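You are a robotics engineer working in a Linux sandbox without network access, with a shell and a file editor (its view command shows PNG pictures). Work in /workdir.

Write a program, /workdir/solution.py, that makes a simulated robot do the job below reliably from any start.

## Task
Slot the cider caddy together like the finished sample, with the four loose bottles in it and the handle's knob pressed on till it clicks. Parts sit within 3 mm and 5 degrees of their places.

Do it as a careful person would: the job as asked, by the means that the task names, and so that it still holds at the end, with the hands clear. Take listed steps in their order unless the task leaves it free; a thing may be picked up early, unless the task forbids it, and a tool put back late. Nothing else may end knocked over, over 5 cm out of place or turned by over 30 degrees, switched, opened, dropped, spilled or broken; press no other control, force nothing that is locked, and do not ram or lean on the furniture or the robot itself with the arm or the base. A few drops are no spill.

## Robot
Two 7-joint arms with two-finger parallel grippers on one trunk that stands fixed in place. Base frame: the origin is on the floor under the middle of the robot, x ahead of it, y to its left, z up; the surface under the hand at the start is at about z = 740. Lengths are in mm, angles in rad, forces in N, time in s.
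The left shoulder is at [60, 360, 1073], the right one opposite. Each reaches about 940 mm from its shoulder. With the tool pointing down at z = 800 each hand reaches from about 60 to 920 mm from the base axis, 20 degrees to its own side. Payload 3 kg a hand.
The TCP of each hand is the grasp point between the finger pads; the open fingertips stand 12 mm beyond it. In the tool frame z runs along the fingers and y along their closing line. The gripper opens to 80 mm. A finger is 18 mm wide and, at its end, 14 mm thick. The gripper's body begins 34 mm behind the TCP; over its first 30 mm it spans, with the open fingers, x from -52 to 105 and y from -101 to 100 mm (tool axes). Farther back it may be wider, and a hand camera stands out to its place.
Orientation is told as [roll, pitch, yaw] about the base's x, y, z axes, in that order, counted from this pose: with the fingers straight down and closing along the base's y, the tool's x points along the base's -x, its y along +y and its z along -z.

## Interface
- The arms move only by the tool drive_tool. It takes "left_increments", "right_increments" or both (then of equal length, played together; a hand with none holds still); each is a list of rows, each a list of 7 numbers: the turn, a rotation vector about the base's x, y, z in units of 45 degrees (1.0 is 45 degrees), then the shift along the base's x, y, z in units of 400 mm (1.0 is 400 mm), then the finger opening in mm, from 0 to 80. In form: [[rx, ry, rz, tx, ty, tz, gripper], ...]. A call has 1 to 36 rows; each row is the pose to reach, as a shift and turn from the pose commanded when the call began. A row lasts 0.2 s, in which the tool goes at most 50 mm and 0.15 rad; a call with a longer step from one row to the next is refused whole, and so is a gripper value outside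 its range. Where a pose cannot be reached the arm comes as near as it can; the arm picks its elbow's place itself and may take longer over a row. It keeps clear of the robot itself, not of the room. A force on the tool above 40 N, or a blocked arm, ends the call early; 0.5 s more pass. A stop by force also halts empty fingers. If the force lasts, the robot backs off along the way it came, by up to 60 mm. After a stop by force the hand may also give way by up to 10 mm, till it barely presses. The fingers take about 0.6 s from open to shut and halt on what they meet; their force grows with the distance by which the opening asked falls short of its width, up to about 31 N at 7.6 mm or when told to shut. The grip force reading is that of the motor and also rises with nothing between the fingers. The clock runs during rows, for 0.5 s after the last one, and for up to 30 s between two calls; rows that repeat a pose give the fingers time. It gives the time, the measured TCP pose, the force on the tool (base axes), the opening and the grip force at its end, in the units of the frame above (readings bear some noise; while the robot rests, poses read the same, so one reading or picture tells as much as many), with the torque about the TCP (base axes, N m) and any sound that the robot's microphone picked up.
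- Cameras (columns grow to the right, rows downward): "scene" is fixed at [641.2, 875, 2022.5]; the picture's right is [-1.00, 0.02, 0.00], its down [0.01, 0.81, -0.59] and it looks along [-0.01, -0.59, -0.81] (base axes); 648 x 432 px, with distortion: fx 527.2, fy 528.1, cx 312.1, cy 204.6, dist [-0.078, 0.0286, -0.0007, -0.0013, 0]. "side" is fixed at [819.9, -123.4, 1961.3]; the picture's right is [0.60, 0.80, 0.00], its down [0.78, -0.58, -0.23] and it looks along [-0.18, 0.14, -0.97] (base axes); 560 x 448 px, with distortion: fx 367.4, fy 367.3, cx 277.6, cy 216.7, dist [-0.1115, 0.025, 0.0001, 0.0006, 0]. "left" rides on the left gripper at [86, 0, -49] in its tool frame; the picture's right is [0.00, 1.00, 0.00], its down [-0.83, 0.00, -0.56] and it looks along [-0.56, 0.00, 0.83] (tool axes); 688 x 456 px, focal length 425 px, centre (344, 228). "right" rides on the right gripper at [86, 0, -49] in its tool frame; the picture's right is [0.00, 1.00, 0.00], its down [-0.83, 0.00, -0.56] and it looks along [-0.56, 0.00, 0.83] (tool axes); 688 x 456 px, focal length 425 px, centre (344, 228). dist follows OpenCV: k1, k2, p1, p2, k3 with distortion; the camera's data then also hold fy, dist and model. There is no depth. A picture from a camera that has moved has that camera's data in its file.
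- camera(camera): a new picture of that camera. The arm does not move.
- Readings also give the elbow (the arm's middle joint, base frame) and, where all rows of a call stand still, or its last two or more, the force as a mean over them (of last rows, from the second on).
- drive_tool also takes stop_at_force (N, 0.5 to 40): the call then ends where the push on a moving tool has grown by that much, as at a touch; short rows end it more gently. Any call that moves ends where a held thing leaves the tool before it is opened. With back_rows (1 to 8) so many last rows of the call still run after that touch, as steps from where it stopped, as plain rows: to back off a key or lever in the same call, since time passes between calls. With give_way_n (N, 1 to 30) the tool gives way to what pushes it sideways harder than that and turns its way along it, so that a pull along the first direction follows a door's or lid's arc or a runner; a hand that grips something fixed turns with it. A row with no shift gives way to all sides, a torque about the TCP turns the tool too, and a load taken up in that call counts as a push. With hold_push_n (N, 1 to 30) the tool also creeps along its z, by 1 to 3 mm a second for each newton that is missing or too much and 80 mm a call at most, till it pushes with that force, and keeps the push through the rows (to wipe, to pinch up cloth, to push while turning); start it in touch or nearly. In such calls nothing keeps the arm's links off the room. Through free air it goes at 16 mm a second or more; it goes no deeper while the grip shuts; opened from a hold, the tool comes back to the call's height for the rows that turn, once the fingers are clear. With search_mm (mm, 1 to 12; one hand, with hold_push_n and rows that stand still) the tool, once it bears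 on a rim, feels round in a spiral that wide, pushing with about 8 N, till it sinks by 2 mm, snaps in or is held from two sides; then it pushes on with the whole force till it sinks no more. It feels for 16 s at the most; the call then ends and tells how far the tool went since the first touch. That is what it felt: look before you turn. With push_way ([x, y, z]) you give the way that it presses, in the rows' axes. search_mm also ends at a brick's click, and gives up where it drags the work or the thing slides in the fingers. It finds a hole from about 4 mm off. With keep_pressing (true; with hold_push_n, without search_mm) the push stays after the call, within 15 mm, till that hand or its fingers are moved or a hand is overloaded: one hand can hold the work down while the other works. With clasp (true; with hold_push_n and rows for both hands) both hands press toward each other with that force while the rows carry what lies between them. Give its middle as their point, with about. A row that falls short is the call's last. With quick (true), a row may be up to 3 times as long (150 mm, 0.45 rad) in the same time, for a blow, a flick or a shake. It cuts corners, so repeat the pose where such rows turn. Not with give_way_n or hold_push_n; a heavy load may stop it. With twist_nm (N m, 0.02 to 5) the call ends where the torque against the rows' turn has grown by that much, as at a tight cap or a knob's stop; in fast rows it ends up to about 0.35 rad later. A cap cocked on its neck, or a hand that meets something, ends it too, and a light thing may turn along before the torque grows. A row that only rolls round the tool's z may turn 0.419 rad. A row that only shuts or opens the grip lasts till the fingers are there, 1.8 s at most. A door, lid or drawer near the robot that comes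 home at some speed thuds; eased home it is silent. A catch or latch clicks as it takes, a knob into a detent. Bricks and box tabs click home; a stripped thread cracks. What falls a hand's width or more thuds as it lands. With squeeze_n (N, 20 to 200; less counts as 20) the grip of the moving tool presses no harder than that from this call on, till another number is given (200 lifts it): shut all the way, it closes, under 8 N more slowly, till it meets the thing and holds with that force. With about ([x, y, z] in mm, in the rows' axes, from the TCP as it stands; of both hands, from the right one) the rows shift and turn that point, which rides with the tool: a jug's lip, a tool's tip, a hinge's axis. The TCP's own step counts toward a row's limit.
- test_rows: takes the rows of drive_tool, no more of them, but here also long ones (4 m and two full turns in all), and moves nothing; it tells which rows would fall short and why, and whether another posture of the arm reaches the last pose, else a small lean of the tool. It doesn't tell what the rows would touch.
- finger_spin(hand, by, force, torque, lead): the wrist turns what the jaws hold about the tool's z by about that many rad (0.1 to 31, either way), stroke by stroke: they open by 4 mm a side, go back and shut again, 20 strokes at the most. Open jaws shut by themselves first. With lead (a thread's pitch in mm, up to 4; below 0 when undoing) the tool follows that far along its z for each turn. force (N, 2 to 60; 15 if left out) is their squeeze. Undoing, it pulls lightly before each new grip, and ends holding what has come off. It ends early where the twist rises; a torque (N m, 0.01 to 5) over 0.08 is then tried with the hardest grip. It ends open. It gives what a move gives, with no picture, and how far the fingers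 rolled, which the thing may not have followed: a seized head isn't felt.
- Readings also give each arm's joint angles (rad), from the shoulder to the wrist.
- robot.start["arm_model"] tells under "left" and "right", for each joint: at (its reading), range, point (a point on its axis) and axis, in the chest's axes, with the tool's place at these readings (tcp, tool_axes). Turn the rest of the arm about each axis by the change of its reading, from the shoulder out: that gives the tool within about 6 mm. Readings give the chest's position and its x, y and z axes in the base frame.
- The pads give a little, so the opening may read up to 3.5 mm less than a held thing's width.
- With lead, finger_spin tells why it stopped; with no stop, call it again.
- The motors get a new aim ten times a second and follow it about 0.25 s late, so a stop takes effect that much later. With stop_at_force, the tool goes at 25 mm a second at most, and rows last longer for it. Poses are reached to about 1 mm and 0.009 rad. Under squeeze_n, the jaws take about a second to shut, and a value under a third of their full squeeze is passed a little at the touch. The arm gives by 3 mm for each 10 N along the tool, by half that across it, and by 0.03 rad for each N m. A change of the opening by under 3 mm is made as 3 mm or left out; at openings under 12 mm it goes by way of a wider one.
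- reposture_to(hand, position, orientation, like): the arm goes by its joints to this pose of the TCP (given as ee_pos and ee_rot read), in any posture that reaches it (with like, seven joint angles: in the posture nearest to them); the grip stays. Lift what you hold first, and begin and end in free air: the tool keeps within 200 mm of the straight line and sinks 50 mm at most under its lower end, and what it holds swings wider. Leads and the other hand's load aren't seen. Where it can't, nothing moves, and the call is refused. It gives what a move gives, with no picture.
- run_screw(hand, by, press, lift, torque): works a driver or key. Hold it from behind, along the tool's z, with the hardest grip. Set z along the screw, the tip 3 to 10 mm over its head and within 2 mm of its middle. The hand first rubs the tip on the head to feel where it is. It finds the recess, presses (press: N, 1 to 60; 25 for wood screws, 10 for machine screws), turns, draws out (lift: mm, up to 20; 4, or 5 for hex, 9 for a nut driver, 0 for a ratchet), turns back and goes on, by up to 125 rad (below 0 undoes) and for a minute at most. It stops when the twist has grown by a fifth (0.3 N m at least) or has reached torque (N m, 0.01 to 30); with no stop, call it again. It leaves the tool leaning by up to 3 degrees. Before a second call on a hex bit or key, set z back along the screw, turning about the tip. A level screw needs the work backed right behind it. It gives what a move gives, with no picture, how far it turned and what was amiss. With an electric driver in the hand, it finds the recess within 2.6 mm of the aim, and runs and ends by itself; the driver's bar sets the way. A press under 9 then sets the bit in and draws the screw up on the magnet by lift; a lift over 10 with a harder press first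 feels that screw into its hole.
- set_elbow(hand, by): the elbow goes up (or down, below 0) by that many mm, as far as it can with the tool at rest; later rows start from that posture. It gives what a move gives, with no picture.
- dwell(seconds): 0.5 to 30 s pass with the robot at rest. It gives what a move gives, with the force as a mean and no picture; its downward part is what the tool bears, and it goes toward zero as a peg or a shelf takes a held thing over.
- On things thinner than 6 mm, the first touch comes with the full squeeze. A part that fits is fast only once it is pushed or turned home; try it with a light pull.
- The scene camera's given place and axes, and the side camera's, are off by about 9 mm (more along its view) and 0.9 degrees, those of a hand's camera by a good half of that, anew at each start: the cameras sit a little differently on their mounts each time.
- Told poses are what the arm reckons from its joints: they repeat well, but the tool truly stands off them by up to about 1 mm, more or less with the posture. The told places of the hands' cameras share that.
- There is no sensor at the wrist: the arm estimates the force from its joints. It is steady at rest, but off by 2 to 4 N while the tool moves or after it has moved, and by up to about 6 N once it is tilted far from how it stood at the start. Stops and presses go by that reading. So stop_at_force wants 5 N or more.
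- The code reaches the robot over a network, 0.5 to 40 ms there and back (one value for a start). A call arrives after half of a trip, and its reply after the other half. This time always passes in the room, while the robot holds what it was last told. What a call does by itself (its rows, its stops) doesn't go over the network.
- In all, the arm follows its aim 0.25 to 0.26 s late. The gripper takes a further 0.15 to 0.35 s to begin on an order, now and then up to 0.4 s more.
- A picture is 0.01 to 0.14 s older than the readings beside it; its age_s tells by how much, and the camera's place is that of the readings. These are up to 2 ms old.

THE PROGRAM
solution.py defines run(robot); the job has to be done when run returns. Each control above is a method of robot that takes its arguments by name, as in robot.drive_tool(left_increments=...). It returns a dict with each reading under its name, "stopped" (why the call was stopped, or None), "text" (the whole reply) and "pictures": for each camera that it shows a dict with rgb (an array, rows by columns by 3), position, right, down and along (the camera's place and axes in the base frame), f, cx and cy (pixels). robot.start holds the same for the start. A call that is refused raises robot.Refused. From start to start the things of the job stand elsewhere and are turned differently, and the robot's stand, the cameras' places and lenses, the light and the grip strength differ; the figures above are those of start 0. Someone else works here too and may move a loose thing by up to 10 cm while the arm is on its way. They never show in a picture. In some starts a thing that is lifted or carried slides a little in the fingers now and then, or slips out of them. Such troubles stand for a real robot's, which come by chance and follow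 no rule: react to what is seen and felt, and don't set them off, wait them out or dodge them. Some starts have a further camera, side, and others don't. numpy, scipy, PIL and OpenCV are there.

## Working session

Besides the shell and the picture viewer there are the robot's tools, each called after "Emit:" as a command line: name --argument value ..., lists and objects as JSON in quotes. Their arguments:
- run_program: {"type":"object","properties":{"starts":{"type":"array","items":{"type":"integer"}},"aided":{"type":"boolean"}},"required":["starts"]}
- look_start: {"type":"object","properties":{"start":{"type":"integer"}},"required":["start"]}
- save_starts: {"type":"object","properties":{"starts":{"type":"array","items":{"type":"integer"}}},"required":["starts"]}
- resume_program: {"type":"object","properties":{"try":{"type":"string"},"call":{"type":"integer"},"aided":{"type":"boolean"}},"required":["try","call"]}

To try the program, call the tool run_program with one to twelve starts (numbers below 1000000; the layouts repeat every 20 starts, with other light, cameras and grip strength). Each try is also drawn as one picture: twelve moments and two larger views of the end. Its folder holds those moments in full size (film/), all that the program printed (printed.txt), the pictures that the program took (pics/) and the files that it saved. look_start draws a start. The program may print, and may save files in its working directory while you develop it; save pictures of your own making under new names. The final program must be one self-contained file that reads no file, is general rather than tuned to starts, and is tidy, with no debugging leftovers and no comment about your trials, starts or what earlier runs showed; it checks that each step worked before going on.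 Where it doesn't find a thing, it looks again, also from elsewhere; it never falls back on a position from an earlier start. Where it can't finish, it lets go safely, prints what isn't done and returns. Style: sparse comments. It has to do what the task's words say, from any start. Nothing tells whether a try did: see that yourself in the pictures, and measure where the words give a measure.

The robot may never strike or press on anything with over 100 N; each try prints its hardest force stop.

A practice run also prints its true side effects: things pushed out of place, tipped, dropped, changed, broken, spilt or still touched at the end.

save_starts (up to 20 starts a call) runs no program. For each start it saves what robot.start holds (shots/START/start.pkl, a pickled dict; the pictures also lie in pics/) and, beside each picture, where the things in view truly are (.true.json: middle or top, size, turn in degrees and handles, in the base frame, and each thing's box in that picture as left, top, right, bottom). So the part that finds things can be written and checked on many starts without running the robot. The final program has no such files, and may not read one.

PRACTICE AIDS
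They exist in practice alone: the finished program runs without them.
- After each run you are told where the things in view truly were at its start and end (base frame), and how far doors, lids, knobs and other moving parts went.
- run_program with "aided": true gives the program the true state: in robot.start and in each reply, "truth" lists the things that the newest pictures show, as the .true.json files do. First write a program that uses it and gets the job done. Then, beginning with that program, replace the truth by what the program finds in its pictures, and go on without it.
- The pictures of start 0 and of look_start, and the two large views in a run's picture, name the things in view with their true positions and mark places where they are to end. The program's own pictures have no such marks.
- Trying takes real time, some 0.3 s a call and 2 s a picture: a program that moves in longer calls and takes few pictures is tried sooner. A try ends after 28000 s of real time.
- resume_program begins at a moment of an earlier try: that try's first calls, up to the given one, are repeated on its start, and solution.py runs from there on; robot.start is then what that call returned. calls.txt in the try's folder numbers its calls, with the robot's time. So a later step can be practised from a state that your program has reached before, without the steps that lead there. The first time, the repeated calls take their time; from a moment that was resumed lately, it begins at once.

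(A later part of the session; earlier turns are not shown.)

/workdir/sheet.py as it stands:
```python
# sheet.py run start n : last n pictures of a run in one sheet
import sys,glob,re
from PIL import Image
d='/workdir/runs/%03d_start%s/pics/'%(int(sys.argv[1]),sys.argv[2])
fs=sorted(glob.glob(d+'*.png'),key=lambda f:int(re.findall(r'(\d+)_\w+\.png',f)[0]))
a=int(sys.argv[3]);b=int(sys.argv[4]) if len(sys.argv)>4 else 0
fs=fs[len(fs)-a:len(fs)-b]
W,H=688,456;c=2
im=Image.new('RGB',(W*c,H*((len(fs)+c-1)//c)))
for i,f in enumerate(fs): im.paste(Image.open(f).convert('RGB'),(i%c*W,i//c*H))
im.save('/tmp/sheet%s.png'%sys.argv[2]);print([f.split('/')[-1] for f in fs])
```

Emit:
run_program --starts '[130,131,132,133,134,135]'

```text
start 130: the program ran to its end; ended at 1251 s after 791 calls; force stops 0; side effects: none; picture: runs/047_start130/film.png
truly, at the start (base frame, mm): caddy floor middle [659.0, -70.0, 754.0], turned 58.0 degrees; caddy divider middle [791.0, 129.0, 778.0], turned 17.0 degrees; caddy divider middle [707.0, -315.0, 778.0], turned 0.0 degrees; caddy end middle [758.0, 234.0, 849.0], turned 17.0 degrees; locking peg middle [501.0, 20.0, 766.0], turned 108.0 degrees; caddy rail middle [775.0, 182.0, 773.0], turned 17.0 degrees; caddy end middle [706.0, -425.0, 849.0], turned 0.0 degrees; locking peg middle [562.0, -415.0, 766.0], turned 110.0 degrees; caddy rail middle [707.0, -370.0, 773.0], turned 0.0 degrees; pear cider bottle middle [759.0, 359.0, 806.0], turned 39.0 degrees; pear cider bottle middle [530.0, 371.0, 806.0], turned 173.0 degrees; pear cider bottle middle [703.0, -497.0, 806.0], turned 170.0 degrees; pear cider bottle middle [574.0, -484.0, 806.0], turned -167.0 degrees; caddy handle middle [535.0, 226.0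, 764.0], turned 20.0 degrees; handle knob middle [489.0, -506.0, 751.0], turned 35.0 degrees; key holder middle [500.0, -290.0, 755.0], turned -90.0 degrees
truly, at the end (base frame, mm): caddy floor middle [597.0, -41.0, 754.0], turned 83.0 degrees; caddy divider middle [597.0, -40.0, 798.0], turned -97.0 degrees; caddy divider middle [597.0, -40.0, 798.0], turned -7.0 degrees; caddy end middle [605.0, 31.0, 841.0], turned -7.0 degrees; locking peg middle [608.0, 48.0, 770.0], turned 173.0 degrees; caddy rail middle [529.0, -32.0, 815.0], turned 83.0 degrees; caddy end middle [589.0, -112.0, 841.0], turned -7.0 degrees; locking peg middle [587.0, -128.0, 770.0], turned 173.0 degrees; caddy rail middle [666.0, -48.0, 815.0], turned 83.0 degrees; pear cider bottle middle [635.0, -11.0, 834.0], turned 9.0 degrees; pear cider bottle middle [567.0, -3.0, 834.0], turned 74.0 degrees; pear cider bottle middle [627.0, -79.0, 834.0], turned -107.0 degrees; pear cider bottle middle [559.0, -71.0, 834.0], turned -53.0 degrees; caddy handle middle [597.0, -39.0, 919.0], turned -7.0 degrees; handle knob middle [587.0, -129.0, 919.0], turned 173.0 degrees
The knob clicked home.

start 131: the program ran to its end; ended at 1341 s after 812 calls; force stops 0; side effects: none; picture: runs/047_start131/film.png
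truly, at the start (base frame, mm): caddy floor middle [605.0, 80.0, 754.0], turned -85.0 degrees; caddy divider middle [683.0, 302.0, 778.0], turned -14.0 degrees; caddy divider middle [681.0, -121.0, 778.0], turned 19.0 degrees; caddy end middle [710.0, 409.0, 849.0], turned -14.0 degrees; locking peg middle [532.0, -329.0, 766.0], turned 5.0 degrees; caddy rail middle [696.0, 355.0, 773.0], turned -14.0 degrees; caddy end middle [717.0, -225.0, 849.0], turned 19.0 degrees; locking peg middle [713.0, -11.0, 766.0], turned 64.0 degrees; caddy rail middle [699.0, -173.0, 773.0], turned 19.0 degrees; pear cider bottle middle [783.0, 494.0, 806.0], turned -33.0 degrees; pear cider bottle middle [710.0, 582.0, 806.0], turned 32.0 degrees; pear cider bottle middle [668.0, -444.0, 806.0], turned 77.0 degrees; pear cider bottle middle [655.0, -324.0, 806.0], turned -73.0 degrees; caddy handle middle [474.0, 194.0, 764.0], turned -6.0 degrees; handle knob middle [771.0, -300.0, 751.0], turned 6.0 degrees; grooved holder middle [699.0, -173.0, 754.0], turned -71.0 degrees
truly, at the end (base frame, mm): caddy floor middle [590.0, 71.0, 754.0], turned -98.0 degrees; caddy divider middle [590.0, 72.0, 798.0], turned -98.0 degrees; caddy divider middle [590.0, 72.0, 798.0], turned -8.0 degrees; caddy end middle [599.0, 143.0, 841.0], turned -8.0 degrees; locking peg middle [602.0, 159.0, 770.0], turned -8.0 degrees; caddy rail middle [658.0, 62.0, 815.0], turned -97.0 degrees; caddy end middle [581.0, 0.0, 841.0], turned -8.0 degrees; locking peg middle [578.0, -17.0, 770.0], turned 173.0 degrees; caddy rail middle [522.0, 80.0, 815.0], turned 82.0 degrees; pear cider bottle middle [561.0, 110.0, 834.0], turned -159.0 degrees; pear cider bottle middle [628.0, 102.0, 834.0], turned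 -77.0 degrees; pear cider bottle middle [619.0, 32.0, 834.0], turned -32.0 degrees; pear cider bottle middle [551.0, 40.0, 834.0], turned 23.0 degrees; caddy handle middle [590.0, 74.0, 919.0], turned -8.0 degrees
The knob clicked home.

start 132: the program ran to its end; ended at 1359 s after 877 calls; force stops 0; side effects: none; picture: runs/047_start132/film.png
truly, at the start (base frame, mm): caddy floor middle [656.0, 69.0, 754.0], turned 82.0 degrees; caddy divider middle [654.0, 271.0, 778.0], turned 6.0 degrees; caddy divider middle [764.0, -145.0, 778.0], turned -19.0 degrees; caddy end middle [642.0, 380.0, 849.0], turned 6.0 degrees; locking peg middle [438.0, 52.0, 766.0], turned -26.0 degrees; caddy rail middle [648.0, 325.0, 773.0], turned 6.0 degrees; caddy end middle [728.0, -249.0, 849.0], turned -19.0 degrees; locking peg middle [734.0, -323.0, 766.0], turned 36.0 degrees; caddy rail middle [746.0, -197.0, 773.0], turned -19.0 degrees; pear cider bottle middle [893.0, 377.0, 806.0], turned -64.0 degrees; pear cider bottle middle [602.0, 469.0, 806.0], turned -103.0 degrees; pear cider bottle middle [398.0, -245.0, 806.0], turned -126.0 degrees; pear cider bottle middle [819.0, -342.0, 806.0], turned -5.0 degrees; caddy handle middle [501.0, 195.0, 764.0], turned 14.0 degrees; handle knob middle [656.0, -343.0, 751.0], turned 23.0 degrees; key holder middle [500.0, -190.0, 755.0], turned -90.0 degrees
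truly, at the end (base frame, mm): caddy floor middle [622.0, 8.0, 754.0], turned 74.0 degrees; caddy divider middle [623.0, 9.0, 798.0], turned -106.0 degrees; caddy divider middle [623.0, 9.0, 798.0], turned -16.0 degrees; caddy end middle [643.0, 78.0, 841.0], turned -16.0 degrees; locking peg middle [647.0, 94.0, 770.0], turned 164.0 degrees; caddy rail middle [689.0, -11.0, 815.0], turned -106.0 degrees; caddy end middle [603.0, -62.0, 841.0], turned -16.0 degrees; locking peg middle [599.0, -78.0, 770.0], turned 165.0 degrees; caddy rail middle [556.0, 26.0, 815.0], turned 74.0 degrees; pear cider bottle middle [646.0, -35.0, 834.0], turned 160.0 degrees; pear cider bottle middle [599.0, 50.0, 834.0], turned 122.0 degrees; pear cider bottle middle [581.0, -18.0, 834.0], turned -78.0 degrees; pear cider bottle middle [665.0, 33.0, 834.0], turned 129.0 degrees; caddy handle middle [623.0, 9.0, 919.0], turned -16.0 degrees; handle knob middle [598.0, -77.0, 919.0], turned 164.0 degrees
The knob clicked home.

start 133: the program ran to its end; ended at 1367 s after 842 calls; force stops 0; side effects: none; picture: runs/047_start133/film.png
truly, at the start (base frame, mm): caddy floor middle [697.0, 68.0, 754.0], turned -3.0 degrees; caddy divider middle [723.0, 207.0, 778.0], turned 10.0 degrees; caddy divider middle [744.0, -76.0, 778.0], turned -5.0 degrees; caddy end middle [704.0, 315.0, 849.0], turned 10.0 degrees; locking peg middle [776.0, -251.0, 766.0], turned -88.0 degrees; caddy rail middle [713.0, 261.0, 773.0], turned 10.0 degrees; caddy end middle [734.0, -186.0, 849.0], turned -5.0 degrees; locking peg middle [490.0, 49.0, 766.0], turned 61.0 degrees; caddy rail middle [739.0, -131.0, 773.0], turned -5.0 degrees; pear cider bottle middle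 [760.0, 422.0, 806.0], turned 96.0 degrees; pear cider bottle middle [587.0, 487.0, 806.0], turned -3.0 degrees; pear cider bottle middle [513.0, -349.0, 806.0], turned -171.0 degrees; pear cider bottle middle [562.0, -455.0, 806.0], turned 97.0 degrees; caddy handle middle [529.0, 247.0, 764.0], turned 19.0 degrees; handle knob middle [632.0, -280.0, 751.0], turned 138.0 degrees; handle rest middle [531.0, 247.0, 752.0], turned -71.0 degrees
truly, at the end (base frame, mm): caddy floor middle [622.0, 25.0, 754.0], turned -131.0 degrees; caddy divider middle [622.0, 25.0, 798.0], turned -131.0 degrees; caddy divider middle [622.0, 26.0, 798.0], turned 139.0 degrees; caddy end middle [669.0, 80.0, 841.0], turned -41.0 degrees; locking peg middle [564.0, -42.0, 770.0], turned -40.0 degrees; caddy rail middle [674.0, -20.0, 815.0], turned -130.0 degrees; caddy end middle [575.0, -30.0, 841.0], turned 139.0 degrees; locking peg middle [681.0, 93.0, 770.0], turned -41.0 degrees; caddy rail middle [570.0, 70.0, 815.0], turned 49.0 degrees; pear cider bottle middle [619.0, 73.0, 834.0], turned -45.0 degrees; pear cider bottle middle [671.0, 29.0, 834.0], turned -131.0 degrees; pear cider bottle middle [626.0, -23.0, 834.0], turned -139.0 degrees; pear cider bottle middle [574.0, 22.0, 834.0], turned 178.0 degrees; caddy handle middle [623.0, 26.0, 919.0], turned -41.0 degrees; handle knob middle [564.0, -42.0, 919.0], turned 139.0 degrees
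The knob clicked home.

start 134: the program ran to its end; ended at 1168 s after 734 calls; force stops 0; side effects: none; picture: runs/047_start134/film.png
truly, at the start (base frame, mm): caddy floor middle [625.0, 46.0, 754.0], turned -29.0 degrees; caddy divider middle [686.0, 272.0, 778.0], turned 7.0 degrees; caddy divider middle [729.0, -190.0, 778.0], turned 1.0 degrees; caddy end middle [673.0, 381.0, 849.0], turned 7.0 degrees; locking peg middle [431.0, -152.0, 766.0], turned 114.0 degrees; caddy rail middle [679.0, 326.0, 773.0], turned 7.0 degrees; caddy end middle [732.0, -300.0, 849.0], turned 1.0 degrees; locking peg middle [615.0, -437.0, 766.0], turned -129.0 degrees; caddy rail middle [730.0, -245.0, 773.0], turned 1.0 degrees; pear cider bottle middle [510.0, 437.0, 806.0], turned 126.0 degrees; pear cider bottle middle [864.0, 366.0, 806.0], turned -76.0 degrees; pear cider bottle middle [581.0, -319.0, 806.0], turned -14.0 degrees; pear cider bottle middle [513.0, -414.0, 806.0], turned 143.0 degrees; caddy handle middle [460.0, 269.0, 764.0], turned 14.0 degrees; handle knob middle [719.0, -121.0, 751.0], turned -138.0 degrees; key holder middle [500.0, -190.0, 755.0], turned -90.0 degrees
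truly, at the end (base frame, mm): caddy floor middle [591.0, 30.0, 754.0], turned -90.0 degrees; caddy divider middle [592.0, 30.0, 798.0], turned -90.0 degrees; caddy divider middle [592.0, 30.0, 798.0], turned 0.0 degrees; caddy end middle [592.0, 103.0, 841.0], turned 0.0 degrees; locking peg middle [592.0, 119.0, 770.0], turned 0.0 degrees; caddy rail middle [661.0, 31.0, 815.0], turned -90.0 degrees; caddy end middle [591.0, -41.0, 841.0], turned 0.0 degrees; locking peg middle [591.0, -59.0, 770.0], turned 180.0 degrees; caddy rail middle [523.0, 31.0, 815.0], turned 90.0 degrees; pear cider bottle middle [556.0, 65.0, 834.0], turned 25.0 degrees; pear cider bottle middle [625.0, 66.0, 834.0], turned -3.0 degrees; pear cider bottle middle [557.0, -4.0, 834.0], turned 88.0 degrees; pear cider bottle middle [625.0, -5.0, 834.0], turned -143.0 degrees; caddy handle middle [592.0, 33.0, 919.0], turned -1.0 degrees; handle knob middle [591.0, -57.0, 919.0], turned -1.0 degrees
The knob clicked home.

start 135: the program ran to its end; ended at 1444 s after 882 calls; force stops 0; side effects: none; picture: runs/047_start135/film.png
truly, at the start (base frame, mm): caddy floor middle [805.0, -42.0, 754.0], turned 88.0 degrees; caddy divider middle [765.0, 145.0, 778.0], turned -1.0 degrees; caddy divider middle [863.0, -220.0, 778.0], turned -11.0 degrees; caddy end middle [767.0, 255.0, 849.0], turned -1.0 degrees; locking peg middle [542.0, 55.0, 766.0], turned -82.0 degrees; caddy rail middle [766.0, 200.0, 773.0], turned -1.0 degrees; caddy end middle [842.0, -328.0, 849.0], turned -11.0 degrees; locking peg middle [675.0, -308.0, 766.0], turned 142.0 degrees; caddy rail middle [852.0, -274.0, 773.0], turned -11.0 degrees; pear cider bottle middle [845.0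, 440.0, 806.0], turned -121.0 degrees; pear cider bottle middle [610.0, 19.0, 806.0], turned 63.0 degrees; pear cider bottle middle [725.0, -393.0, 806.0], turned 90.0 degrees; pear cider bottle middle [703.0, -564.0, 806.0], turned 90.0 degrees; caddy handle middle [540.0, 179.0, 764.0], turned -1.0 degrees; handle knob middle [582.0, -360.0, 751.0], turned 44.0 degrees; handle rest middle [541.0, 178.0, 752.0], turned -91.0 degrees
truly, at the end (base frame, mm): caddy floor middle [700.0, -54.0, 754.0], turned 107.0 degrees; caddy divider middle [701.0, -54.0, 798.0], turned -73.0 degrees; caddy divider middle [701.0, -54.0, 798.0], turned 17.0 degrees; caddy end middle [681.0, 16.0, 841.0], turned 17.0 degrees; locking peg middle [675.0, 32.0, 770.0], turned -163.0 degrees; caddy rail middle [635.0, -73.0, 815.0], turned -74.0 degrees; caddy end middle [721.0, -123.0, 841.0], turned 17.0 degrees; locking peg middle [727.0, -140.0, 770.0], turned -163.0 degrees; caddy rail middle [767.0, -34.0, 815.0], turned 106.0 degrees; pear cider bottle middle [744.0, -77.0, 834.0], turned 131.0 degrees; pear cider bottle middle [658.0, -30.0, 834.0], turned 3.0 degrees; pear cider bottle middle [724.0, -10.0, 834.0], turned 47.0 degrees; pear cider bottle middle [678.0, -97.0, 834.0], turned -135.0 degrees; caddy handle middle [701.0, -53.0, 919.0], turned 16.0 degrees; handle knob middle [726.0, -139.0, 919.0], turned -164.0 degrees
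Setback: the peg slipped out of the fingers.
Setback: the peg slipped out of the fingers.
The knob clicked home.
```

```bash
cd /workdir && cat > ends/047.txt <<'EOF'
130: caddy floor middle [597.0, -41.0, 754.0], turned 83.0 degrees; caddy divider middle [597.0, -40.0, 798.0], turned -97.0 degrees; caddy divider middle [597.0, -40.0, 798.0], turned -7.0 degrees; caddy end middle [605.0, 31.0, 841.0], turned -7.0 degrees; locking peg middle [608.0, 48.0, 770.0], turned 173.0 degrees; caddy rail middle [529.0, -32.0, 815.0], turned 83.0 degrees; caddy end middle [589.0, -112.0, 841.0], turned -7.0 degrees; locking peg middle [587.0, -128.0, 770.0], turned 173.0 degrees; caddy rail middle [666.0, -48.0, 815.0], turned 83.0 degrees; pear cider bottle middle [635.0, -11.0, 834.0], turned 9.0 degrees; pear cider bottle middle [567.0, -3.0, 834.0], turned 74.0 degrees; pear cider bottle middle [627.0, -79.0, 834.0], turned -107.0 degrees; pear cider bottle middle [559.0, -71.0, 834.0], turned -53.0 degrees; caddy handle middle [597.0, -39.0, 919.0], turned -7.0 degrees; handle knob middle [587.0, -129.0, 919.0], turned 173.0 degrees
131: caddy floor middle [590.0, 71.0, 754.0], turned -98.0 degrees; caddy divider middle [590.0, 72.0, 798.0], turned -98.0 degrees; caddy divider middle [590.0, 72.0, 798.0], turned -8.0 degrees; caddy end middle [599.0, 143.0, 841.0], turned -8.0 degrees; locking peg middle [602.0, 159.0, 770.0], turned -8.0 degrees; caddy rail middle [658.0, 62.0, 815.0], turned -97.0 degrees; caddy end middle [581.0, 0.0, 841.0], turned -8.0 degrees; locking peg middle [578.0, -17.0, 770.0], turned 173.0 degrees; caddy rail middle [522.0, 80.0, 815.0], turned 82.0 degrees; pear cider bottle middle [561.0, 110.0, 834.0], turned -159.0 degrees; pear cider bottle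 middle [628.0, 102.0, 834.0], turned -77.0 degrees; pear cider bottle middle [619.0, 32.0, 834.0], turned -32.0 degrees; pear cider bottle middle [551.0, 40.0, 834.0], turned 23.0 degrees; caddy handle middle [590.0, 74.0, 919.0], turned -8.0 degrees
132: caddy floor middle [622.0, 8.0, 754.0], turned 74.0 degrees; caddy divider middle [623.0, 9.0, 798.0], turned -106.0 degrees; caddy divider middle [623.0, 9.0, 798.0], turned -16.0 degrees; caddy end middle [643.0, 78.0, 841.0], turned -16.0 degrees; locking peg middle [647.0, 94.0, 770.0], turned 164.0 degrees; caddy rail middle [689.0, -11.0, 815.0], turned -106.0 degrees; caddy end middle [603.0, -62.0, 841.0], turned -16.0 degrees; locking peg middle [599.0, -78.0, 770.0], turned 165.0 degrees; caddy rail middle [556.0, 26.0, 815.0], turned 74.0 degrees; pear cider bottle middle [646.0, -35.0, 834.0], turned 160.0 degrees; pear cider bottle middle [599.0, 50.0, 834.0], turned 122.0 degrees; pear cider bottle middle [581.0, -18.0, 834.0], turned -78.0 degrees; pear cider bottle middle [665.0, 33.0, 834.0], turned 129.0 degrees; caddy handle middle [623.0, 9.0, 919.0], turned -16.0 degrees; handle knob middle [598.0, -77.0, 919.0], turned 164.0 degrees
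133: caddy floor middle [622.0, 25.0, 754.0], turned -131.0 degrees; caddy divider middle [622.0, 25.0, 798.0], turned -131.0 degrees; caddy divider middle [622.0, 26.0, 798.0], turned 139.0 degrees; caddy end middle [669.0, 80.0, 841.0], turned -41.0 degrees; locking peg middle [564.0, -42.0, 770.0], turned -40.0 degrees; caddy rail middle [674.0, -20.0, 815.0], turned -130.0 degrees; caddy end middle [575.0, -30.0, 841.0], turned 139.0 degrees; locking peg middle [681.0, 93.0, 770.0], turned -41.0 degrees; caddy rail middle [570.0, 70.0, 815.0], turned 49.0 degrees; pear cider bottle middle [619.0, 73.0, 834.0], turned -45.0 degrees; pear cider bottle middle [671.0, 29.0, 834.0], turned -131.0 degrees; pear cider bottle middle [626.0, -23.0, 834.0], turned -139.0 degrees; pear cider bottle middle [574.0, 22.0, 834.0], turned 178.0 degrees; caddy handle middle [623.0, 26.0, 919.0], turned -41.0 degrees; handle knob middle [564.0, -42.0, 919.0], turned 139.0 degrees
134: caddy floor middle [591.0, 30.0, 754.0], turned -90.0 degrees; caddy divider middle [592.0, 30.0, 798.0], turned -90.0 degrees; caddy divider middle [592.0, 30.0, 798.0], turned 0.0 degrees; caddy end middle [592.0, 103.0, 841.0], turned 0.0 degrees; locking peg middle [592.0, 119.0, 770.0], turned 0.0 degrees; caddy rail middle [661.0, 31.0, 815.0], turned -90.0 degrees; caddy end middle [591.0, -41.0, 841.0], turned 0.0 degrees; locking peg middle [591.0, -59.0, 770.0], turned 180.0 degrees; caddy rail middle [523.0, 31.0, 815.0], turned 90.0 degrees; pear cider bottle middle [556.0, 65.0, 834.0], turned 25.0 degrees; pear cider bottle middle [625.0, 66.0, 834.0], turned -3.0 degrees; pear cider bottle middle [557.0, -4.0, 834.0], turned 88.0 degrees; pear cider bottle middle [625.0, -5.0, 834.0], turned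 -143.0 degrees; caddy handle middle [592.0, 33.0, 919.0], turned -1.0 degrees; handle knob middle [591.0, -57.0, 919.0], turned -1.0 degrees
135: caddy floor middle [700.0, -54.0, 754.0], turned 107.0 degrees; caddy divider middle [701.0, -54.0, 798.0], turned -73.0 degrees; caddy divider middle [701.0, -54.0, 798.0], turned 17.0 degrees; caddy end middle [681.0, 16.0, 841.0], turned 17.0 degrees; locking peg middle [675.0, 32.0, 770.0], turned -163.0 degrees; caddy rail middle [635.0, -73.0, 815.0], turned -74.0 degrees; caddy end middle [721.0, -123.0, 841.0], turned 17.0 degrees; locking peg middle [727.0, -140.0, 770.0], turned -163.0 degrees; caddy rail middle [767.0, -34.0, 815.0], turned 106.0 degrees; pear cider bottle middle [744.0, -77.0, 834.0], turned 131.0 degrees; pear cider bottle middle [658.0, -30.0, 834.0], turned 3.0 degrees; pear cider bottle middle [724.0, -10.0, 834.0], turned 47.0 degrees; pear cider bottle middle [678.0, -97.0, 834.0], turned -135.0 degrees; caddy handle middle [701.0, -53.0, 919.0], turned 16.0 degrees; handle knob middle [726.0, -139.0, 919.0], turned -164.0 degrees
EOF
python3 chk.py ends/047.txt; for s in 130 131 132 133 134 135; do echo "== $s"; tail -5 runs/047_start$s/printed.txt; done; ls runs/046_start124
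```

```text
130 max 1.4 mm 0 deg | div 1.0 div 1.0 end 0.4 peg 1.2 rai 1.3 end 0.9 peg 1.4 rai 1.0 bot 0.8 bot 0.8 bot 0.8 bot 0.8 han 1.3 kno 0.6 | not listed: {}
131 max 2.3 mm 1 deg | div 1.0 div 1.0 end 0.6 peg 0.7 rai 0.6 end 0.8 peg 0.7 rai 0.6 bot 1.0 bot 1.5 bot 1.0 bot 1.0 han 2.3 | not listed: {'knob': 1}
132 max 2.6 mm 1 deg | div 1.4 div 1.4 end 1.6 peg 1.3 rai 0.5 end 0.6 peg 1.1 rai 0.9 bot 0.2 bot 1.5 bot 2.6 bot 0.8 han 1.0 kno 0.8 | not listed: {}
133 max 1.3 mm 1 deg | div 0.0 div 1.0 end 0.4 peg 0.6 rai 0.4 end 0.4 peg 1.3 rai 0.4 bot 1.2 bot 0.4 bot 1.2 bot 1.2 han 0.8 kno 0.6 | not listed: {}
134 max 2.5 mm 1 deg | div 1.0 div 1.0 end 1.1 peg 1.0 rai 1.4 end 1.3 peg 0.5 rai 1.5 bot 0.3 bot 1.5 bot 1.1 bot 0.8 han 2.5 kno 2.0 | not listed: {}
135 max 1.9 mm 1 deg | div 1.0 div 1.0 end 1.8 peg 1.0 rai 1.5 end 0.5 peg 1.9 rai 0.7 bot 0.8 bot 1.4 bot 0.9 bot 1.4 han 1.3 kno 0.8 | not listed: {}
== 130
The knob clicked home.
== 131
The knob clicked home.
== 132
The knob clicked home.
== 133
The knob clicked home.
== 134
The knob clicked home.
== 135
Setback: the peg slipped out of the fingers.
Setback: the peg slipped out of the fingers.
The knob clicked home.
calls.txt
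film
film.png
pics
printed.txt
solution.py
```

View /workdir/runs/047_start131/film.png

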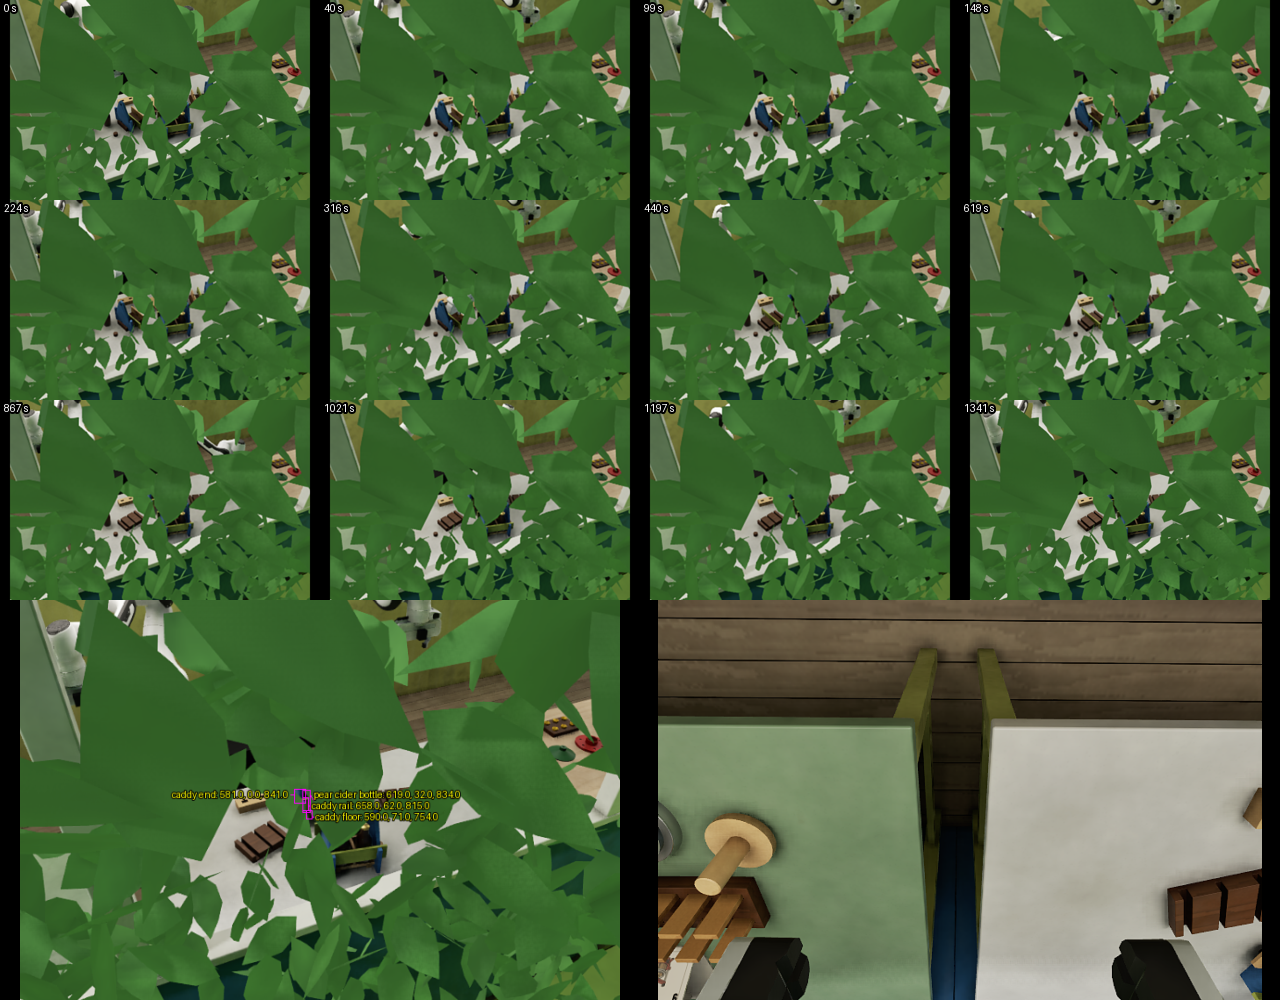

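```bash
cd /workdir && python3 sheet.py 047 131 6; ls runs/047_start131/pics | tail -12; tail -25 runs/047_start131/calls.txt | cut -c1-200; cat runs/047_start131/printed.txt
```

```text
['843_right.png', '844_left.png', '851_left.png', '854_left.png', '859_right.png', '863_right.png']
843_right.json
843_right.png
844_left.json
844_left.png
851_left.json
851_left.png
854_left.json
854_left.png
859_right.json
859_right.png
863_right.json
863_right.png
788 1291.0 s camera
789 1291.0 s camera
790 1291.7 s test_rows
791 1299.7 s drive_tool
792 1300.6 s drive_tool
793 1306.8 s reposture_to
794 1307.0 s test_rows
795 1308.7 s drive_tool
796 1308.8 s camera
797 1309.0 s test_rows
798 1314.0 s drive_tool
799 1314.0 s camera
800 1314.2 s test_rows
801 1318.1 s drive_tool
802 1318.4 s test_rows
803 1323.0 s drive_tool
804 1323.0 s camera
805 1323.2 s test_rows
806 1326.6 s drive_tool
807 1326.6 s camera
808 1330.8 s drive_tool
809 1331.5 s drive_tool
810 1331.7 s test_rows
811 1335.7 s drive_tool
812 1341.0 s reposture_to
The knob clicked home.
```

View /tmp/sheet131.png

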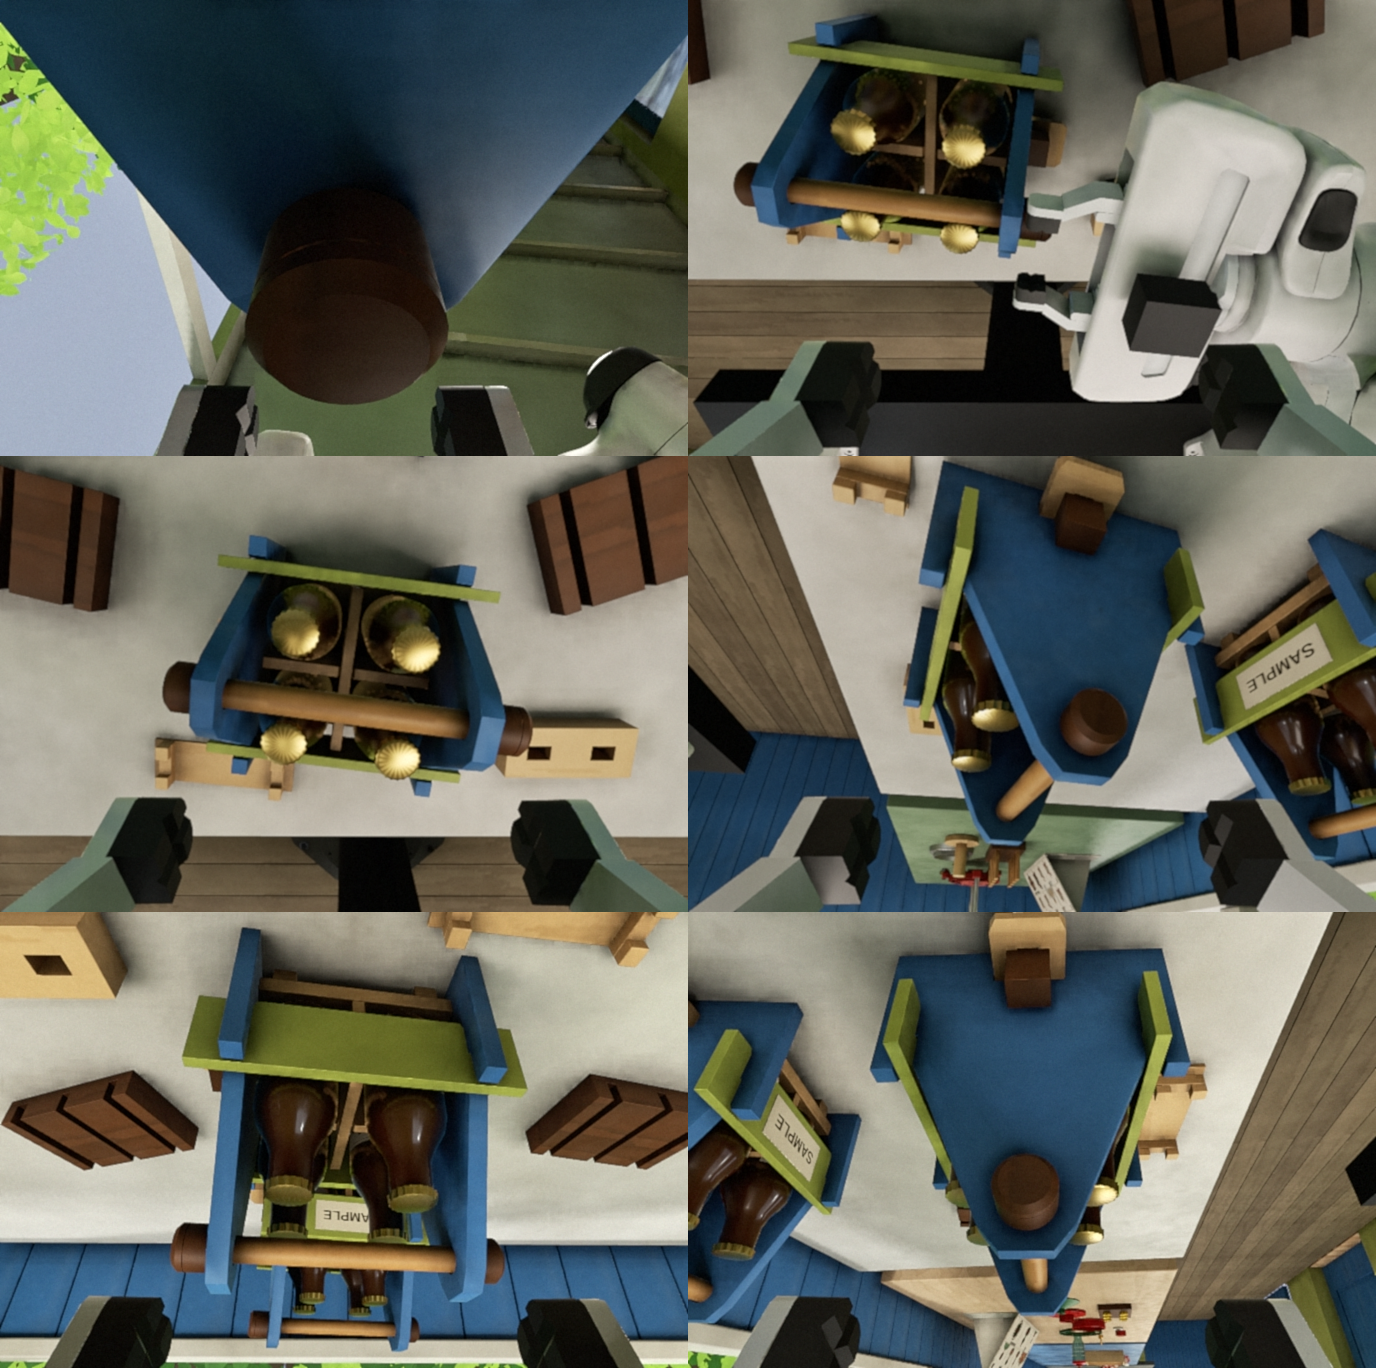

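```bash
cd /workdir && python3 - <<'EOF'
D={124:([557,63],58,[558,64],[511,-12],[[547,110],[604,74],[509,52],[570,15]]),
125:([590,-54],82,[591,-53],[578,-142],[[560,-15],[628,-23],[551,-85],[618,-93]]),
126:([615,88],74,[615,90],[591,3],[[639,45],[658,112],[573,64],[592,131]]),
127:([558,-48],89.4,[558,-46],[556,-136],[[524,-14],[592,-14],[523,-84],[591,-83]]),
128:([663,80],89.4,[663,82],[661,-8],[[697,114],[629,114],[628,46],[697,46]]),
129:([583,96],-50,[582,97],[639,28],[[589,146],[534,100],[579,46],[633,91]])}
with open('ends/046p.txt','w') as f:
    for s,(c,a,h,k,B) in D.items():
        it=[f"caddy floor middle {c+[754]}, turned {a} degrees",f"caddy handle middle {h+[919.5]}, turned {a} degrees",f"handle knob middle {k+[919.5]}, turned {a} degrees"]+[f"pear cider bottle middle {b+[834]}, turned 0 degrees" for b in B]
        f.write(f"{s}: "+"; ".join(it)+"\n")
EOF
python3 chk.py ends/046p.txt | cut -d'|' -f1,2
for s in 124 125 126 127 128 129; do echo "== $s: $(tr '\n' ' ' < runs/046_start$s/printed.txt)"; cmp runs/046_start$s/solution.py solution.py; done
for s in 130 131 132 133 134 135; do cmp runs/047_start$s/solution.py solution.py; done
echo ---; grep -n -E "open\(|imwrite|imread|pickle|truth|np\.load|np\.save|\.save\(|import " solution.py
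echo ---; grep -n "print(" solution.py
echo ---; grep -c "#" solution.py; grep -n "#" solution.py | cut -c1-170 | head -80
python3 -m pyflakes solution.py 2>&1 | head
```

```text
124 max 1.7 mm 0 deg | han 0.7 kno 0.9 bot 1.7 bot 1.0 bot 0.4 bot 1.6 
125 max 2.0 mm 0 deg | han 0.9 kno 0.4 bot 0.1 bot 1.5 bot 1.0 bot 2.0 
126 max 1.2 mm 0 deg | han 1.2 kno 0.6 bot 0.1 bot 0.1 bot 1.0 bot 0.9 
127 max 1.6 mm 0 deg | han 1.2 kno 1.3 bot 1.3 bot 1.3 bot 1.6 bot 1.4 
128 max 1.3 mm 0 deg | han 1.2 kno 1.3 bot 1.3 bot 1.3 bot 0.4 bot 1.3 
129 max 1.6 mm 0 deg | han 0.6 kno 0.8 bot 1.6 bot 0.7 bot 1.2 bot 1.1 
== 124: Setback: the handle slipped out of the fingers. The knob clicked home. 
== 125: Setback: the peg has shifted in the fingers. The knob clicked home. 
== 126: The knob clicked home. 
== 127: The knob clicked home. 
== 128: Setback: the lower divider slipped out of the fingers. The knob clicked home. 
== 129: The knob clicked home. 
---
2:import itertools
3:from collections import Counter
4:from contextlib import suppress
6:import cv2
7:import numpy as np
8:from scipy import ndimage
9:from scipy.sparse.csgraph import dijkstra
10:from scipy.spatial.transform import Rotation
---
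2111:            print(f"Setback: the {thing.name} stayed on a finger.")
2680:                print(f"Setback: {trouble}.")
2703:                print(f"Not done: one {seat.shape.name} is not in the caddy.")
2705:                print(f"Not done: one {seat.shape.name} sits %.1f mm and %.1f degrees off its place." % self.error(seat))
2706:        print("The knob clicked home." if self.clicked else "Not done: the knob has not clicked home.")
2715:        print(f"Cannot go on: {reason}.")
---
15
19:# ---------------------------------------------------------------- poses
92:# ---------------------------------------------------------------- solids
244:# ---------------------------------------------------------------- the kit (origins: middle of the foot)
303:# The gripper, in the tool frame. A finger's pad lies at y = 0; BLIND is the room it may hide from the hand's camera.
341:# ---------------------------------------------------------------- seeing
584:# ---------------------------------------------------------------- searching
678:# ---------------------------------------------------------------- finding a part that lies anyhow
812:# ---------------------------------------------------------------- arms
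1224:# ---------------------------------------------------------------- the table and what stands on it
1388:# ---------------------------------------------------------------- planning
1438:# Further grasps, only to get a fallen part up again.
1556:# The room that the work needs about the floor: for the ends, for the hand with a peg (either way up), for the hands above.
1947:# ---------------------------------------------------------------- handling
1954:# Guesses at how a part has moved in the fingers: the fit that makes a guess needless, its penalty, mm sunk, degrees swung, reaches.
2323:# ---------------------------------------------------------------- the job
python3.13: No module named pyflakes
```

```bash
cd /workdir && grep -n -i -E "trial|earlier run|start [0-9]|debug|todo|aided" solution.py | head; sed -n 1,40p solution.py; tail -70 solution.py
```

```text
1340:            trials = [Thing(shape, divider.T) for shape in (LOWER, UPPER)]
1342:            lower, upper = (fit({t: spread(1, 1)}, views, others, (2,))[t][0] for t in trials)
"""Slots the cider caddy together with two arms, guided by the hand cameras."""
import itertools
from collections import Counter
from contextlib import suppress

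import cv2
import numpy as np
from scipy import ndimage
from scipy.sparse.csgraph import dijkstra
from scipy.spatial.transform import Rotation

TABLE = 740.0
X, Y, Z = np.eye(3)
DOWN = np.diag([-1.0, 1.0, -1.0])
rad = np.radians
norm = np.linalg.norm


# ---------------------------------------------------------------- poses

def pose(p=(0, 0, 0), R=None):
    T = np.eye(4)
    T[:3, 3] = p
    if R is not None:
        T[:3, :3] = R
    return T


def turn(v):
    return cv2.Rodrigues(np.asarray(v, float))[0]


def turn_of(R):
    return Rotation.from_matrix(R[:3, :3]).as_rotvec()


def spin(axis, degrees):
    return pose(R=turn(axis * rad(degrees)))



    def recover(self):
        """Frees the hands and finds what is missing, and whatever that has knocked."""
        self.free_hands()
        sought = []
        while self.missing:
            thing, point = self.missing[0], self.missing[0].middle
            for seat in self.seats:
                seat.thing = None if seat.thing is thing else seat.thing
            views = self.find_caddy() if thing is self.floor and len(self.caddy()) > 1 else self.find_again(thing)
            self.adopt(thing)
            sought.append(self.missing.pop(0))
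            self.missing += [t for t in self.review(point, views) if t not in sought + self.missing]

    def learn_from(self, trouble):
        """Notes what has to be sought, and shuns a grasp that has failed."""
        plan, self.attempt = self.attempt, None
        if isinstance(trouble, Lost) and trouble.thing not in self.missing:
            self.missing.append(trouble.thing)
        if plan and not (isinstance(trouble, Slipped) and plan.grasp in GRASPS[plan.thing.shape]):
            self.misses.update([(plan.thing, plan.arm), (plan.thing, plan.arm, plan.grasp)])

    def build(self):
        troubled, setbacks = False, 0
        for _ in range(90):
            try:
                if troubled or self.missing:
                    self.recover()
                troubled, self.attempt, self.known_takes = False, None, {}
                if not self.advance():
                    return
            except Trouble as trouble:
                print(f"Setback: {trouble}.")
                self.learn_from(trouble)
                troubled, setbacks = True, setbacks + 1
                if setbacks > 20:
                    break
        raise Stuck("too many setbacks")

    def withdraw(self):
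        """Lets go of what is still held, on whatever lies below, and takes both hands clear."""
        with suppress(Trouble, Stuck):
            self.free_hands()
        for arm in self.arms:
            with suppress(Trouble):
                if arm.held:
                    arm.feel(Z * (TABLE - arm.T[2, 3]), 6)
                    self.let_go(arm, arm.held)
        for arm in self.arms:
            with suppress(Trouble):
                self.park(arm)

    def report(self):
        for seat in self.seats:
            if not seat.thing:
                print(f"Not done: one {seat.shape.name} is not in the caddy.")
            elif np.any(np.array(self.error(seat)) > (3, 5)):
                print(f"Not done: one {seat.shape.name} sits %.1f mm and %.1f degrees off its place." % self.error(seat))
        print("The knob clicked home." if self.clicked else "Not done: the knob has not clicked home.")


def run(robot):
    job = Job(robot)
    try:
        job.survey()
        job.build()
    except Exception as reason:
        print(f"Cannot go on: {reason}.")
    job.withdraw()
    job.report()
```

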